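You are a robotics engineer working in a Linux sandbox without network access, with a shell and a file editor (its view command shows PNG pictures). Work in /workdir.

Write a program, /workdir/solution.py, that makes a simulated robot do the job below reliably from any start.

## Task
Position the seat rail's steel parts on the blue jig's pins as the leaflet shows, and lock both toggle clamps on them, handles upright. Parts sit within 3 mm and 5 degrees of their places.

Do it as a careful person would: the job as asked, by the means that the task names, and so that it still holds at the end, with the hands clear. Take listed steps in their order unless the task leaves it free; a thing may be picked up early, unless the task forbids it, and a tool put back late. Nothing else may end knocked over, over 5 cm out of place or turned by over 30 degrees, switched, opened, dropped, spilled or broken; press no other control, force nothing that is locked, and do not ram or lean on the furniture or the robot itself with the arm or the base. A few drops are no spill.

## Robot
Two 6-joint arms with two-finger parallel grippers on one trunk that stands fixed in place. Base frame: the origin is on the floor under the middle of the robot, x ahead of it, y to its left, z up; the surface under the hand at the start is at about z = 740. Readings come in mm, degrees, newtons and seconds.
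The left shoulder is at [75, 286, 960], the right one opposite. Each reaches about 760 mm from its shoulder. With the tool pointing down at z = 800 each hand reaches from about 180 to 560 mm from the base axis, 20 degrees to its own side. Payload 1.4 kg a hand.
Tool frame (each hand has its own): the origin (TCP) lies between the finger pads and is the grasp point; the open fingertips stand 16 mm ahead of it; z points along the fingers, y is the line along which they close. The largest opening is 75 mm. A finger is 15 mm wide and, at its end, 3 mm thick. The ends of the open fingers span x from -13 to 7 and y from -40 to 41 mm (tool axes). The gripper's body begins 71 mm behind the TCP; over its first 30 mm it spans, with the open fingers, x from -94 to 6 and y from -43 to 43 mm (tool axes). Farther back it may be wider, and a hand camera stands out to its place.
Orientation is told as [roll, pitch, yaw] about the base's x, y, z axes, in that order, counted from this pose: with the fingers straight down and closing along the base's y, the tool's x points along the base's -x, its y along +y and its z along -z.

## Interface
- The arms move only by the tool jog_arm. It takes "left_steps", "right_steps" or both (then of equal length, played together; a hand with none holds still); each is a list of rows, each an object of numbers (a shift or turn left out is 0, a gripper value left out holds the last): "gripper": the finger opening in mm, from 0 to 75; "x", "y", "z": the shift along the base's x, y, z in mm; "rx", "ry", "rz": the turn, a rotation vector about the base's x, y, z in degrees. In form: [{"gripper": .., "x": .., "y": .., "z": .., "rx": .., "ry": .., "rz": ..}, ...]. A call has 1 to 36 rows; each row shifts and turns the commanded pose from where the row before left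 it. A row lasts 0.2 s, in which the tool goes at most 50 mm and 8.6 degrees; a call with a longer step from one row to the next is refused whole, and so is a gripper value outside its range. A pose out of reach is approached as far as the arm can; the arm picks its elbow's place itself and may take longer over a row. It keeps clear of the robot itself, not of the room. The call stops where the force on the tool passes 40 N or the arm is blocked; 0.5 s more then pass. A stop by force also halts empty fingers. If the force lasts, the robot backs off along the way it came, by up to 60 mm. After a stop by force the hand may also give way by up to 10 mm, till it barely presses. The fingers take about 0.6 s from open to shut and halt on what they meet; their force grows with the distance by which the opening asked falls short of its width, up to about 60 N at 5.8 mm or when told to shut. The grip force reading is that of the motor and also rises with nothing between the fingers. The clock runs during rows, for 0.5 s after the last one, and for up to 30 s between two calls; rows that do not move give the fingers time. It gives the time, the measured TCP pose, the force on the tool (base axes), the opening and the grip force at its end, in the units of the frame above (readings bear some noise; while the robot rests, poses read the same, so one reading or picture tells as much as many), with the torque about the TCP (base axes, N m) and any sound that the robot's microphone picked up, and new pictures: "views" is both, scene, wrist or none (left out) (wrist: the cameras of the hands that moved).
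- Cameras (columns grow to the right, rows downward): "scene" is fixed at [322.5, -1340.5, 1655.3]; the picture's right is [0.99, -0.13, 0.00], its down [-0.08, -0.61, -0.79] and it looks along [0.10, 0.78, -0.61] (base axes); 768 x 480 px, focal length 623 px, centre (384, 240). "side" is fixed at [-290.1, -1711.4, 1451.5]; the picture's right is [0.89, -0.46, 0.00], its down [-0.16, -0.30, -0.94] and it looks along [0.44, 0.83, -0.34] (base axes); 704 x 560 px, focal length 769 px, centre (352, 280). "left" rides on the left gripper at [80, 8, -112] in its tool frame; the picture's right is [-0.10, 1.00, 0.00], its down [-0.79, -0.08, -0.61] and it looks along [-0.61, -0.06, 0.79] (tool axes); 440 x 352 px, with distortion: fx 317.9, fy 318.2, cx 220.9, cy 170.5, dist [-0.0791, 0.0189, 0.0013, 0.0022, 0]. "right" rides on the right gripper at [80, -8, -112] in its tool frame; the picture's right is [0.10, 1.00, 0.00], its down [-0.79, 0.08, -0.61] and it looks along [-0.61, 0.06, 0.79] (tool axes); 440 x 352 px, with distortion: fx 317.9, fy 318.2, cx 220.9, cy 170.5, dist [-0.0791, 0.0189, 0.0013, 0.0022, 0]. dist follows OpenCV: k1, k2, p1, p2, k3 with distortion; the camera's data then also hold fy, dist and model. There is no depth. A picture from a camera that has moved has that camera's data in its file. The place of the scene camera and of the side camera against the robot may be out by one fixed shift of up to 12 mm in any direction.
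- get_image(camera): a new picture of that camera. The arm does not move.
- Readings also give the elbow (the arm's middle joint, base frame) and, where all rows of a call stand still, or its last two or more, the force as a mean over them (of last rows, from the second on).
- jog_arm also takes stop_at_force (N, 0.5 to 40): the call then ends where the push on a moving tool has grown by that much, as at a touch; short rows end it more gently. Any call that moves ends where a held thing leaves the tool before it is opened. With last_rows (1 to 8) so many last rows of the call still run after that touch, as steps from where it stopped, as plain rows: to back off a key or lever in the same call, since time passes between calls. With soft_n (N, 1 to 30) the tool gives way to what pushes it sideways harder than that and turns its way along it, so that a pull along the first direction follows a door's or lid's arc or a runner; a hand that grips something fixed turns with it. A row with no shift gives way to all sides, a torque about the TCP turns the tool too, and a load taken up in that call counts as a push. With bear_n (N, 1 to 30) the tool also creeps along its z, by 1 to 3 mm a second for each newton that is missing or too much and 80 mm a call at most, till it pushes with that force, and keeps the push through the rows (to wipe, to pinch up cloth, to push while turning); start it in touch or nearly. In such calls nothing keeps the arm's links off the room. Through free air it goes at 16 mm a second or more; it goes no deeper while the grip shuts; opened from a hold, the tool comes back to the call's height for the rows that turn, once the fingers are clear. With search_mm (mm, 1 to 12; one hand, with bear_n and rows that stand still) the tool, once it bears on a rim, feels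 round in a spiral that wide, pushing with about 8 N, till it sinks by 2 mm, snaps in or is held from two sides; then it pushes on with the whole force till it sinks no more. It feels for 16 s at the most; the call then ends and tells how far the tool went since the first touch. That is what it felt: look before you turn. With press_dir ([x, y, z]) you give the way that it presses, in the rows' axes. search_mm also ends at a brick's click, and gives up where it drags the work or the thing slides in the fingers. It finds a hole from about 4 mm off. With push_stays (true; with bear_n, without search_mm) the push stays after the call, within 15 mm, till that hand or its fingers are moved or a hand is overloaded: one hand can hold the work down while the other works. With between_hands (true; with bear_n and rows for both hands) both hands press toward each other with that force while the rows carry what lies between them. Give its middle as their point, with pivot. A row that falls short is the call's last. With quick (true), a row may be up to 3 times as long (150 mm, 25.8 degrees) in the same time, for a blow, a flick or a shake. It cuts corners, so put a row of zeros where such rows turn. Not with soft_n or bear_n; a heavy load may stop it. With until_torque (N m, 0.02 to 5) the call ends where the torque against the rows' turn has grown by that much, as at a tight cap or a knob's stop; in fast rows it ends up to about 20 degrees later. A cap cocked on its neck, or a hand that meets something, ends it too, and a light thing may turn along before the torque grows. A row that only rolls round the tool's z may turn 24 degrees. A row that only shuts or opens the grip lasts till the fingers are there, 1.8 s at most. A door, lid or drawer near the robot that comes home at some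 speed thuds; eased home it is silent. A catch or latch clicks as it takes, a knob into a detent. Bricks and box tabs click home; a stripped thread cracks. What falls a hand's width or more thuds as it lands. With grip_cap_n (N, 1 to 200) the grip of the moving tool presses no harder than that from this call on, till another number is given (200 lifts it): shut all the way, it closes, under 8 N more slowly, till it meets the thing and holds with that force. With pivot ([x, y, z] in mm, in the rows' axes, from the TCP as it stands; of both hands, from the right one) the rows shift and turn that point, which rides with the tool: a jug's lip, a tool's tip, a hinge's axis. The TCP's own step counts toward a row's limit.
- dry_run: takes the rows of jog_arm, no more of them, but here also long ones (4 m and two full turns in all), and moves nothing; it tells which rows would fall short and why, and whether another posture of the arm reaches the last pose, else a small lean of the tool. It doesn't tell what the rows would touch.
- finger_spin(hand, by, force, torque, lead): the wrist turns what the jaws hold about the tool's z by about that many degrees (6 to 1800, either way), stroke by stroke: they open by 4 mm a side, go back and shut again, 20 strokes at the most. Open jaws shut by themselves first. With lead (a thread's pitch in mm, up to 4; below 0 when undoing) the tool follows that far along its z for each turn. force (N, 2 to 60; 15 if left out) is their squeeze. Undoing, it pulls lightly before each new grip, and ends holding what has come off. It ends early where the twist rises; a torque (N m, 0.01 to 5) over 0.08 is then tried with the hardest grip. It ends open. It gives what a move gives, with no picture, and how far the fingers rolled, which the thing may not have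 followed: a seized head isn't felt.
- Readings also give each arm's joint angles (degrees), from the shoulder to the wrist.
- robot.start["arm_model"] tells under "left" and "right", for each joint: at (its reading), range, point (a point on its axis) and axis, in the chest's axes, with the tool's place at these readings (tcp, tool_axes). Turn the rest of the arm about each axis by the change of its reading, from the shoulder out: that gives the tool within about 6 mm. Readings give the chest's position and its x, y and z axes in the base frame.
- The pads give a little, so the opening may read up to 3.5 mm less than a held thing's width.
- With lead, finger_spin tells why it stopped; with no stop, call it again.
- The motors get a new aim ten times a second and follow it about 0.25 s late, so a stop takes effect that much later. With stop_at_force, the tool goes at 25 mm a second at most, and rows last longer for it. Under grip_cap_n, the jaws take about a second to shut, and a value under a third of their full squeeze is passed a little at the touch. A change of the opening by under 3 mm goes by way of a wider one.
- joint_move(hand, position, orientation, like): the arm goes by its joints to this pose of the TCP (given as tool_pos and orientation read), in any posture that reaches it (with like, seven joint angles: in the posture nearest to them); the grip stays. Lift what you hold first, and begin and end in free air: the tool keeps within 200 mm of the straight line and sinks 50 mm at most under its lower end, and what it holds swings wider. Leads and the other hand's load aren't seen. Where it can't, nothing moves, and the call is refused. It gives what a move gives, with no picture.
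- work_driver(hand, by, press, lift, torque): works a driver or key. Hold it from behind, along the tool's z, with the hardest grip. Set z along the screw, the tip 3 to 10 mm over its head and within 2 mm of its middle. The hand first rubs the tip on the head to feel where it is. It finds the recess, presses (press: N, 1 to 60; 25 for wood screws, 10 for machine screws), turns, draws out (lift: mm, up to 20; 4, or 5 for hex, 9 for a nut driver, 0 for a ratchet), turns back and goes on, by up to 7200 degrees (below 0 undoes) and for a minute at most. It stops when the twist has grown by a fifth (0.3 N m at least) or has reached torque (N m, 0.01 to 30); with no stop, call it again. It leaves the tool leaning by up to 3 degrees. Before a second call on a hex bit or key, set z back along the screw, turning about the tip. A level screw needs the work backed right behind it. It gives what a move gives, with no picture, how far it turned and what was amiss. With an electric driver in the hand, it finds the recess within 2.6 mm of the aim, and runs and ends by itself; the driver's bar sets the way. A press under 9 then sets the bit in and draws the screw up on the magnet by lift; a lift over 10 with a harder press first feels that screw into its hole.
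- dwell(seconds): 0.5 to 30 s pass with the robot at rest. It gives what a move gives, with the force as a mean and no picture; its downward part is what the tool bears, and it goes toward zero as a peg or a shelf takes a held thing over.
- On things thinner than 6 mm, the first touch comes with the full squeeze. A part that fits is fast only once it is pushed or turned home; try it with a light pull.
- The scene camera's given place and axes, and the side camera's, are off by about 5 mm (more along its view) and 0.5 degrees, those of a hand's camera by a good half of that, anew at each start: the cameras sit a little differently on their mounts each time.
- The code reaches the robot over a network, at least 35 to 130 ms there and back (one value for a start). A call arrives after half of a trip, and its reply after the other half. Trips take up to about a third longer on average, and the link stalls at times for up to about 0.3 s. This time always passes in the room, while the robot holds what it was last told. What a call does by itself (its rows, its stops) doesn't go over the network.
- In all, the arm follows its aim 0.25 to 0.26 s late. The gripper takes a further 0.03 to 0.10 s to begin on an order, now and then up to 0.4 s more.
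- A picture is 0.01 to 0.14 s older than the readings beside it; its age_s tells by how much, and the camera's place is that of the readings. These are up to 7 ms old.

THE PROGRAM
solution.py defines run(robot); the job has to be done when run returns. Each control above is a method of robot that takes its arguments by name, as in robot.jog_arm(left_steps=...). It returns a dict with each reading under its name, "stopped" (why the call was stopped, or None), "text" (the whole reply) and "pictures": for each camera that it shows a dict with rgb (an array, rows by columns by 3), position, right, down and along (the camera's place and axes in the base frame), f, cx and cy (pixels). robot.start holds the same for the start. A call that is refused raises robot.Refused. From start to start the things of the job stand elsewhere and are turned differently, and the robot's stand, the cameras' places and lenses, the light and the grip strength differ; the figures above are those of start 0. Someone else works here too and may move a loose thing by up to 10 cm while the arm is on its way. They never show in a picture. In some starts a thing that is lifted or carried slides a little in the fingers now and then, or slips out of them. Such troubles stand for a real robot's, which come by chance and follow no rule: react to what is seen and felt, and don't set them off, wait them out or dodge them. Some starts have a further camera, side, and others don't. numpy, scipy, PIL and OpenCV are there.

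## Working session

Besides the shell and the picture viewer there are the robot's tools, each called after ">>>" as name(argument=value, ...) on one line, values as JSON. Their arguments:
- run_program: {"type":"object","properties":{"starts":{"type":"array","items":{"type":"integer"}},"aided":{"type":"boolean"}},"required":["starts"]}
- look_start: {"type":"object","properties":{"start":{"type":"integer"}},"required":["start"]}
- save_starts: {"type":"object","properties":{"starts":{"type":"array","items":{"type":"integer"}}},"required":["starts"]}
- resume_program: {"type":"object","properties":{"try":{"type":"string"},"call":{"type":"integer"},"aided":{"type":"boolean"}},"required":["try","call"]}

Start 0 reads:
clock: 0.0
left_tool_pos: [264.6, 70.9, 1008.0]
left_orientation: [0.1, -0.6, -0.6]
left_wrist_force: [-0.9, 0.5, -0.4]
left_moment: [0.01, -0.02, -0.03]
left_finger_gap: 74.8
left_gripper_force: 0.2
left_joint angles: [43.0, 14.7, 0.0, 81.5, 83.5, 90.5, 42.4]
left_elbow: [125.3, 243.1, 1215.4]
right_tool_pos: [309.3, -244.1, 1006.5]
right_orientation: [0.6, 0.0, 0.3]
right_wrist_force: [0.8, 0.1, 1.1]
right_moment: [0.01, -0.05, 0.0]
right_finger_gap: 75.0
right_gripper_force: 0.0
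right_joint angles: [10.4, 5.9, 0.0, 92.4, 81.6, 89.4, 10.1]
right_elbow: [106.5, -293.9, 1220.4]
chest position: [-0.0, -0.1, 959.9]
chest axes: [[1.0, 0.0004, 0.0], [-0.0004, 1.0, 0.0], [0.0, 0.0, 1.0]]
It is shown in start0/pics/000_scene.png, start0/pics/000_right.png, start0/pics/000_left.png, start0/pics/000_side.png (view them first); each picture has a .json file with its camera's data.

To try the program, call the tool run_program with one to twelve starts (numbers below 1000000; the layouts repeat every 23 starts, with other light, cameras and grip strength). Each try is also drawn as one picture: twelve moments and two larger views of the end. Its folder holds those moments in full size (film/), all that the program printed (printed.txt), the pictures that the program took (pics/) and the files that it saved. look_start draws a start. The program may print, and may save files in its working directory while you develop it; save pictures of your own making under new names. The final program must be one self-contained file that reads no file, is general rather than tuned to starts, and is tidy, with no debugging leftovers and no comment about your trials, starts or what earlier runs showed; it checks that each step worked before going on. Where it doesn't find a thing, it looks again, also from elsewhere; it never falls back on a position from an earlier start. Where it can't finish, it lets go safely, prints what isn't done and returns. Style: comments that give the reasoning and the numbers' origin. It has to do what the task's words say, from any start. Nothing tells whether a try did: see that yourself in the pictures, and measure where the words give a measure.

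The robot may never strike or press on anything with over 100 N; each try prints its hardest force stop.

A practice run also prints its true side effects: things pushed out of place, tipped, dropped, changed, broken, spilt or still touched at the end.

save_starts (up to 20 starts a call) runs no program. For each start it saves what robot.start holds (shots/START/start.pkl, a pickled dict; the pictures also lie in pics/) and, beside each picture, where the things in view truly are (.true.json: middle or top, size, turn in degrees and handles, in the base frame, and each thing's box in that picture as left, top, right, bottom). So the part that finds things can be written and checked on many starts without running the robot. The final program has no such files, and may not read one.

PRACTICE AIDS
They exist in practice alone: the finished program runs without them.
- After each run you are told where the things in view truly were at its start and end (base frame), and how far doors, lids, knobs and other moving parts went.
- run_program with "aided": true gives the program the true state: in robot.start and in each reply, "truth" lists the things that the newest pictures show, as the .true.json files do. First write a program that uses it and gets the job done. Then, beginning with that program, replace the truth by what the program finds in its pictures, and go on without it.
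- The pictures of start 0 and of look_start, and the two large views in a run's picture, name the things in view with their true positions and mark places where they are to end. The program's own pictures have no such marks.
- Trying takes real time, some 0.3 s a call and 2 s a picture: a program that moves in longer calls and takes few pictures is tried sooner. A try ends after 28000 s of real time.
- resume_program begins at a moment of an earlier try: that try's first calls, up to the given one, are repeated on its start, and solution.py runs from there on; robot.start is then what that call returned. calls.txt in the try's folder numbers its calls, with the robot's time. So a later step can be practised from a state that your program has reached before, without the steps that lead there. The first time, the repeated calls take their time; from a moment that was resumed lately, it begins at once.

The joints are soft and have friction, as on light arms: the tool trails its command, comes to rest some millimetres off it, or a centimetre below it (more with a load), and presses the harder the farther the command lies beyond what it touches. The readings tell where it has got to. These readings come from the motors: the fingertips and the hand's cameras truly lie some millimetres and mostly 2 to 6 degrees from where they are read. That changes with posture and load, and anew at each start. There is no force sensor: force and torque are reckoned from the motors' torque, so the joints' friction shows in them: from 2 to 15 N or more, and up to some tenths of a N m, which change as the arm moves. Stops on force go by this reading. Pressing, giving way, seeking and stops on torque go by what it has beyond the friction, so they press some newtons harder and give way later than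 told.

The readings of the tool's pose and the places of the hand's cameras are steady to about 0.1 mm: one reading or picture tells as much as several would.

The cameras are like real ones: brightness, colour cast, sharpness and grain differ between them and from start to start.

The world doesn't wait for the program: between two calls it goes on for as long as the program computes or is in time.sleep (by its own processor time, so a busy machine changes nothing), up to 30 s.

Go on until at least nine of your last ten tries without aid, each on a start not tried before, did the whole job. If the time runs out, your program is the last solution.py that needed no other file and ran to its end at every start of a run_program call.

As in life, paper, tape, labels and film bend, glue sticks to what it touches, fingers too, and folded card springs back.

```bash
cd /workdir; ls -laR . | head -50; nproc; free -g; python3 -c "import cv2, numpy, scipy; print(cv2.__version__, numpy.__version__, scipy.__version__)"
```

```text
.:
total 16
drwxr-xr-x  4 agent agent 4096 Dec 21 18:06 .
drwxr-xr-x 22 root  root  4096 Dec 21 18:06 ..
drwxr-xr-x  2 agent agent 4096 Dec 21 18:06 pics
drwxr-xr-x  3 agent agent 4096 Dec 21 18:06 start0

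./pics:
total 8
drwxr-xr-x 2 agent agent 4096 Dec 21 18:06 .
drwxr-xr-x 4 agent agent 4096 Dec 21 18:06 ..

./start0:
total 12
drwxr-xr-x 3 agent agent 4096 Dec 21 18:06 .
drwxr-xr-x 4 agent agent 4096 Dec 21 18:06 ..
drwxr-xr-x 2 agent agent 4096 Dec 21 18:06 pics

./start0/pics:
total 1336
drwxr-xr-x 2 agent agent   4096 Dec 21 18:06 .
drwxr-xr-x 3 agent agent   4096 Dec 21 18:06 ..
-rw-r--r-- 1 agent agent    271 Jan  1  1970 000_left.json
-rw-r--r-- 1 agent agent 177635 Jan  1  1970 000_left.png
-rw-r--r-- 1 agent agent    274 Jan  1  1970 000_right.json
-rw-r--r-- 1 agent agent 199238 Jan  1  1970 000_right.png
-rw-r--r-- 1 agent agent    196 Jan  1  1970 000_scene.json
-rw-r--r-- 1 agent agent 458837 Jan  1  1970 000_scene.png
-rw-r--r-- 1 agent agent    199 Jan  1  1970 000_side.json
-rw-r--r-- 1 agent agent 495618 Jan  1  1970 000_side.png
2
               total        used        free      shared  buff/cache   available
Mem:               3           0           3           0           0           3
Swap:              0           0           0
4.12.0 2.3.5 1.16.1
```

View /workdir/start0/pics/000_scene.png

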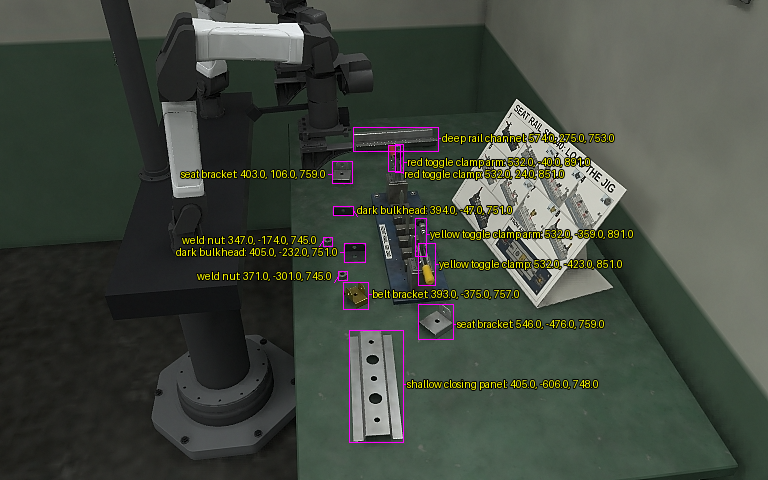

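View /workdir/start0/pics/000_right.png

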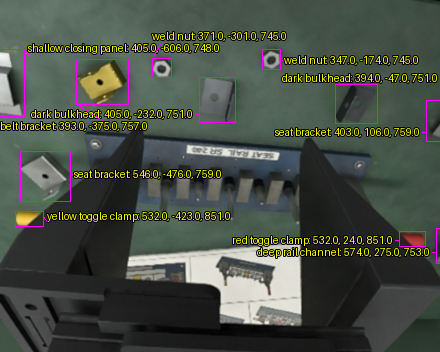

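View /workdir/start0/pics/000_left.png

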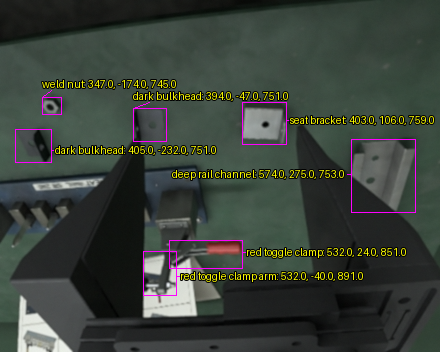

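View /workdir/start0/pics/000_side.png

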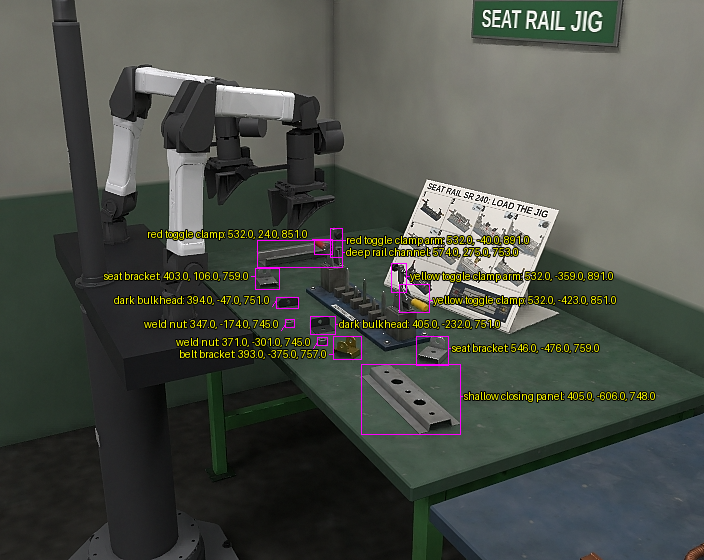

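>>> save_starts(starts=[0,1,2,3,4,5,6,7,8,9,10,11,12,13,14,15,16,17,18,19])

```text
shots/0: start.pkl, pics/000_scene.true.json, pics/000_right.true.json, pics/000_left.true.json, pics/000_side.true.json
shots/1: start.pkl, pics/000_scene.true.json, pics/000_right.true.json, pics/000_left.true.json, pics/000_side.true.json
shots/2: start.pkl, pics/000_scene.true.json, pics/000_right.true.json, pics/000_left.true.json, pics/000_side.true.json
shots/3: start.pkl, pics/000_scene.true.json, pics/000_right.true.json, pics/000_left.true.json, pics/000_side.true.json
shots/4: start.pkl, pics/000_scene.true.json, pics/000_right.true.json, pics/000_left.true.json, pics/000_side.true.json
shots/5: start.pkl, pics/000_scene.true.json, pics/000_right.true.json, pics/000_left.true.json, pics/000_side.true.json
shots/6: start.pkl, pics/000_scene.true.json, pics/000_right.true.json, pics/000_left.true.json, pics/000_side.true.json
shots/7: start.pkl, pics/000_scene.true.json, pics/000_right.true.json, pics/000_left.true.json, pics/000_side.true.json
shots/8: start.pkl, pics/000_scene.true.json, pics/000_right.true.json, pics/000_left.true.json, pics/000_side.true.json
shots/9: start.pkl, pics/000_scene.true.json, pics/000_right.true.json, pics/000_left.true.json, pics/000_side.true.json
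shots/10: start.pkl, pics/000_scene.true.json, pics/000_right.true.json, pics/000_left.true.json, pics/000_side.true.json
shots/11: start.pkl, pics/000_scene.true.json, pics/000_right.true.json, pics/000_left.true.json, pics/000_side.true.json
shots/12: start.pkl, pics/000_scene.true.json, pics/000_right.true.json, pics/000_left.true.json, pics/000_side.true.json
shots/13: start.pkl, pics/000_scene.true.json, pics/000_right.true.json, pics/000_left.true.json, pics/000_side.true.json
shots/14: start.pkl, pics/000_scene.true.json, pics/000_right.true.json, pics/000_left.true.json, pics/000_side.true.json
shots/15: start.pkl, pics/000_scene.true.json, pics/000_right.true.json, pics/000_left.true.json, pics/000_side.true.json
shots/16: start.pkl, pics/000_scene.true.json, pics/000_right.true.json, pics/000_left.true.json, pics/000_side.true.json
shots/17: start.pkl, pics/000_scene.true.json, pics/000_right.true.json, pics/000_left.true.json, pics/000_side.true.json
shots/18: start.pkl, pics/000_scene.true.json, pics/000_right.true.json, pics/000_left.true.json, pics/000_side.true.json
shots/19: start.pkl, pics/000_scene.true.json, pics/000_right.true.json, pics/000_left.true.json, pics/000_side.true.json
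```

```bash
cd /workdir; cat start0/pics/*.json; ls -R shots | head -40
```

```text
{"position": [184.4, 79.5, 1119.3], "right": [0.1085, 0.9941, 0.0017], "down": [0.7802, -0.0862, 0.6196], "along": [0.616, -0.066, -0.785], "f": 317.9, "cx": 220.9, "cy": 170.5, "fy": 318.2, "dist": [-0.0791, 0.0189, 0.0013, 0.0022, 0], "model": "radial", "age_s": 0.049}{"position": [229.6, -254.0, 1119.0], "right": [-0.1022, 0.9947, 0.0103], "down": [0.787, 0.0746, 0.6124], "along": [0.6083, 0.0707, -0.7906], "f": 317.9, "cx": 220.9, "cy": 170.5, "fy": 318.2, "dist": [-0.0791, 0.0189, 0.0013, 0.0022, 0], "model": "radial", "age_s": 0.046}{"position": [322.5, -1340.5, 1655.3], "right": [0.9914, -0.1305, 0.0], "down": [-0.0802, -0.609, -0.7891], "along": [0.103, 0.7824, -0.6142], "f": 623.3, "cx": 384.0, "cy": 240.0, "age_s": 0.102}{"position": [-290.1, -1711.4, 1451.5], "right": [0.8859, -0.4638, 0.0], "down": [-0.1576, -0.3011, -0.9405], "along": [0.4362, 0.8332, -0.3399], "f": 769.3, "cx": 352.0, "cy": 280.0, "age_s": 0.049}shots:
0
1
10
11
12
13
14
15
16
17
18
19
2
3
4
5
6
7
8
9

shots/0:
pics
start.pkl

shots/0/pics:
000_left.json
000_left.png
000_left.true.json
000_right.json
000_right.png
000_right.true.json
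000_scene.json
000_scene.png
000_scene.true.json
000_side.json
000_side.png
000_side.true.json
```

```bash
cd /workdir; cat shots/0/pics/000_scene.true.json; echo; python3 -c "
import pickle
d=pickle.load(open('shots/0/start.pkl','rb'))
for k,v in d.items():
    if k=='pictures':
        for c,p in v.items(): print(c,{a:(b if a!='rgb' else b.shape) for a,b in p.items()})
    else: print(k,':',v)
"
```

```text
{"time_s": 0.0, "things": [{"name": "deep rail channel", "centre": [574.0, 275.0, 753.0], "size": [240.0, 84.0, 26.0], "yaw": -179.0, "tilt": 0, "foot_top_z": [740.0, 766.0], "box": [353, 127, 438, 151]}, {"name": "shallow closing panel", "centre": [405.0, -606.0, 748.0], "size": [240.0, 84.0, 16.0], "yaw": -94.0, "tilt": 0, "foot_top_z": [740.0, 756.0], "box": [349, 330, 403, 442]}, {"name": "dark bulkhead", "centre": [405.0, -232.0, 751.0], "size": [37.0, 49.0, 23.0], "yaw": 85.0, "tilt": 0, "foot_top_z": [740.0, 763.0], "box": [344, 243, 365, 262]}, {"name": "weld nut", "centre": [371.0, -301.0, 745.0], "size": [19.0, 22.0, 10.0], "yaw": 10.0, "tilt": 0, "foot_top_z": [740.0, 750.0], "box": [338, 271, 347, 280]}, {"name": "seat bracket", "centre": [403.0, 106.0, 759.0], "size": [51.0, 52.0, 39.0], "yaw": -98.0, "tilt": 0, "foot_top_z": [740.0, 779.0], "box": [332, 161, 352, 183]}, {"name": "dark bulkhead", "centre": [394.0, -47.0, 751.0], "size": [37.0, 49.0, 23.0], "yaw": -98.0, "tilt": 0, "foot_top_z": [740.0, 763.0], "box": [333, 206, 353, 215]}, {"name": "weld nut", "centre": [347.0, -174.0, 745.0], "size": [19.0, 22.0, 10.0], "yaw": 47.0, "tilt": 0, "foot_top_z": [740.0, 750.0], "box": [323, 237, 332, 246]}, {"name": "seat bracket", "centre": [546.0, -476.0, 759.0], "size": [51.0, 52.0, 39.0], "yaw": -147.0, "tilt": 0, "foot_top_z": [740.0, 779.0], "box":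 [418, 304, 453, 339]}, {"name": "belt bracket", "centre": [393.0, -375.0, 757.0], "size": [33.0, 52.0, 35.0], "yaw": -152.0, "tilt": 0, "foot_top_z": [740.0, 775.0], "box": [343, 282, 368, 309]}, {"name": "yellow toggle clamp arm", "centre": [532.0, -359.0, 891.0], "moves": "turns", "axis": [1.0, 0.0, 0.0], "pivot": [532.0, -365.0, 848.0], "now": 88.0, "shut_open": [-3.0, 91.0], "box": [415, 218, 426, 256]}, {"name": "red toggle clamp arm", "centre": [532.0, -40.0, 891.0], "moves": "turns", "axis": [-1.0, 0.0, 0.0], "pivot": [532.0, -35.0, 848.0], "now": 88.0, "shut_open": [-3.0, 91.0], "box": [395, 144, 403, 172]}, {"name": "red toggle clamp", "centre": [532.0, 24.0, 851.0], "handles": [[532.0, 43.0, 850.0]], "moves": "turns", "axis": [-1.0, 0.0, 0.0], "pivot": [532.0, -35.0, 848.0], "now": 88.0, "shut_open": [0.0, 88.0], "box": [388, 145, 400, 171]}, {"name": "yellow toggle clamp", "centre": [532.0, -423.0, 851.0], "handles": [[532.0, -443.0, 850.0]], "moves": "turns", "axis": [1.0, 0.0, 0.0], "pivot": [532.0, -365.0, 848.0], "now": 88.0, "shut_open": [0.0, 88.0], "box": [418, 243, 435, 285]}]}
stopped : None
text : clock: 0.0
left_tool_pos: [264.6, 70.9, 1008.0]
left_orientation: [0.1, -0.6, -0.6]
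left_wrist_force: [-0.9, 0.5, -0.4]
left_moment: [0.01, -0.02, -0.03]
left_finger_gap: 74.8
left_gripper_force: 0.2
left_joint angles: [43.0, 14.7, 0.0, 81.5, 83.5, 90.5, 42.4]
left_elbow: [125.3, 243.1, 1215.4]
right_tool_pos: [309.3, -244.1, 1006.5]
right_orientation: [0.6, 0.0, 0.3]
right_wrist_force: [0.8, 0.1, 1.1]
right_moment: [0.01, -0.05, 0.0]
right_finger_gap: 75.0
right_gripper_force: 0.0
right_joint angles: [10.4, 5.9, 0.0, 92.4, 81.6, 89.4, 10.1]
right_elbow: [106.5, -293.9, 1220.4]
chest position: [-0.0, -0.1, 959.9]
chest axes: [[1.0, 0.0004, 0.0], [-0.0004, 1.0, 0.0], [0.0, 0.0, 1.0]]
clock : 0.0
left_tool_pos : [264.6, 70.9, 1008.0]
left_orientation : [0.1, -0.6, -0.6]
left_wrist_force : [-0.9, 0.5, -0.4]
left_moment : [0.01, -0.02, -0.03]
left_finger_gap : 74.8
left_gripper_force : 0.2
left_joint angles : [43.0, 14.7, 0.0, 81.5, 83.5, 90.5, 42.4]
left_elbow : [125.3, 243.1, 1215.4]
right_tool_pos : [309.3, -244.1, 1006.5]
right_orientation : [0.6, 0.0, 0.3]
right_wrist_force : [0.8, 0.1, 1.1]
right_moment : [0.01, -0.05, 0.0]
right_finger_gap : 75.0
right_gripper_force : 0.0
right_joint angles : [10.4, 5.9, 0.0, 92.4, 81.6, 89.4, 10.1]
right_elbow : [106.5, -293.9, 1220.4]
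chest position : [-0.0, -0.1, 959.9]
chest axes : [[1.0, 0.0004, 0.0], [-0.0004, 1.0, 0.0], [0.0, 0.0, 1.0]]
scene {'position': array([  322.5, -1340.5,  1655.3]), 'right': array([ 0.9914, -0.1305,  0.    ]), 'down': array([-0.0802, -0.609 , -0.7891]), 'along': array([ 0.103 ,  0.7824, -0.6142]), 'f': 623.3, 'cx': 384.0, 'cy': 240.0, 'age_s': 0.102, 'rgb': (480, 768, 3)}
right {'position': array([ 229.6, -254. , 1119. ]), 'right': array([-0.1022,  0.9947,  0.0103]), 'down': array([0.787 , 0.0746, 0.6124]), 'along': array([ 0.6083,  0.0707, -0.7906]), 'f': 317.9, 'cx': 220.9, 'cy': 170.5, 'fy': 318.2, 'dist': array([-0.0791,  0.0189,  0.0013,  0.0022,  0.    ]), 'model': 'radial', 'age_s': 0.046, 'rgb': (352, 440, 3)}
left {'position': array([ 184.4,   79.5, 1119.3]), 'right': array([0.1085, 0.9941, 0.0017]), 'down': array([ 0.7802, -0.0862,  0.6196]), 'along': array([ 0.616, -0.066, -0.785]), 'f': 317.9, 'cx': 220.9, 'cy': 170.5, 'fy': 318.2, 'dist': array([-0.0791,  0.0189,  0.0013,  0.0022,  0.    ]), 'model': 'radial', 'age_s': 0.049, 'rgb': (352, 440, 3)}
side {'position': array([ -290.1, -1711.4,  1451.5]), 'right': array([ 0.8859, -0.4638,  0.    ]), 'down': array([-0.1576, -0.3011, -0.9405]), 'along': array([ 0.4362,  0.8332, -0.3399]), 'f': 769.3, 'cx': 352.0, 'cy': 280.0, 'age_s': 0.049, 'rgb': (560, 704, 3)}
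arm_model : {'left': {'at': [42.98, 14.69, 0.0, 81.47, 83.5, 90.46, 42.36], 'range': [[-148.0, 173.0], [-88.0, 118.0], [0.0, 0.0], [2.0, 175.0], [-88.0, 88.0], [2.0, 178.0], [-118.0, 118.0]], 'point': [[60.0, 300.0, -40.9], [74.6, 286.3, 0.0], [74.6, 286.3, 0.0], [123.6, 240.7, 255.4], [306.5, 70.3, 288.8], [335.7, 43.1, 215.0], [307.2, 70.1, 179.5]], 'axis': [[0.0, 0.0, -1.0], [0.6817, 0.7316, 0.0], [0.0, 0.0, 0.0], [0.6817, 0.7316, 0.0], [0.6817, 0.7316, 0.0], [0.7316, -0.6817, 0.0061], [-0.01, -0.0018, 0.9999]], 'slides': [False, False, False, False, False, False, False], 'tcp': [264.5, 70.8, 48.0], 'tool_axes': [[-0.9999, 0.0108, -0.0099], [0.0108, 0.9999, 0.0019], [0.01, 0.0018, -0.9999]]}, 'right': {'at': [10.42, 5.87, 0.0, 92.4, 81.64, 89.36, 10.13], 'range': [[-148.0, 173.0], [-88.0, 118.0], [0.0, 0.0], [2.0, 175.0], [-88.0, 88.0], [2.0, 178.0], [-118.0, 118.0]], 'point': [[60.0, -300.0, -40.9], [79.7, -296.4, 0.0], [79.7, -296.4, 0.0], [106.2, -291.5, 262.6], [353.2, -246.1, 286.7], [392.1, -238.9, 212.8], [353.3, -245.7, 177.4]], 'axis': [[0.0, 0.0, 1.0], [-0.1808, 0.9835, 0.0], [0.0, 0.0, 0.0], [-0.1808, 0.9835, 0.0], [-0.1808, 0.9835, 0.0], [-0.9835, -0.1808, -0.0015], [-0.0006, 0.0113, -0.9999]], 'slides': [False, False, False, False, False, False, False], 'tcp': [309.2, -244.4, 46.5], 'tool_axes': [[-1.0, -0.005, 0.0005], [-0.005, 0.9999, 0.0113], [-0.0006, 0.0113, -0.9999]]}}
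```

>>> save_starts(starts=[20,21,22,23,24,25,26,27,28,29,30,31,32,33,34,35,36,37,38,39])

```text
shots/20: start.pkl, pics/000_scene.true.json, pics/000_right.true.json, pics/000_left.true.json, pics/000_side.true.json
shots/21: start.pkl, pics/000_scene.true.json, pics/000_right.true.json, pics/000_left.true.json, pics/000_side.true.json
shots/22: start.pkl, pics/000_scene.true.json, pics/000_right.true.json, pics/000_left.true.json, pics/000_side.true.json
shots/23: start.pkl, pics/000_scene.true.json, pics/000_right.true.json, pics/000_left.true.json, pics/000_side.true.json
shots/24: start.pkl, pics/000_scene.true.json, pics/000_right.true.json, pics/000_left.true.json, pics/000_side.true.json
shots/25: start.pkl, pics/000_scene.true.json, pics/000_right.true.json, pics/000_left.true.json, pics/000_side.true.json
shots/26: start.pkl, pics/000_scene.true.json, pics/000_right.true.json, pics/000_left.true.json, pics/000_side.true.json
shots/27: start.pkl, pics/000_scene.true.json, pics/000_right.true.json, pics/000_left.true.json, pics/000_side.true.json
shots/28: start.pkl, pics/000_scene.true.json, pics/000_right.true.json, pics/000_left.true.json, pics/000_side.true.json
shots/29: start.pkl, pics/000_scene.true.json, pics/000_right.true.json, pics/000_left.true.json, pics/000_side.true.json
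shots/30: start.pkl, pics/000_scene.true.json, pics/000_right.true.json, pics/000_left.true.json, pics/000_side.true.json
shots/31: start.pkl, pics/000_scene.true.json, pics/000_right.true.json, pics/000_left.true.json, pics/000_side.true.json
shots/32: start.pkl, pics/000_scene.true.json, pics/000_right.true.json, pics/000_left.true.json, pics/000_side.true.json
shots/33: start.pkl, pics/000_scene.true.json, pics/000_right.true.json, pics/000_left.true.json, pics/000_side.true.json
shots/34: start.pkl, pics/000_scene.true.json, pics/000_right.true.json, pics/000_left.true.json, pics/000_side.true.json
shots/35: start.pkl, pics/000_scene.true.json, pics/000_right.true.json, pics/000_left.true.json, pics/000_side.true.json
shots/36: start.pkl, pics/000_scene.true.json, pics/000_right.true.json, pics/000_left.true.json, pics/000_side.true.json
shots/37: start.pkl, pics/000_scene.true.json, pics/000_right.true.json, pics/000_left.true.json, pics/000_side.true.json
shots/38: start.pkl, pics/000_scene.true.json, pics/000_right.true.json, pics/000_left.true.json, pics/000_side.true.json
shots/39: start.pkl, pics/000_scene.true.json, pics/000_right.true.json, pics/000_left.true.json, pics/000_side.true.json
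```

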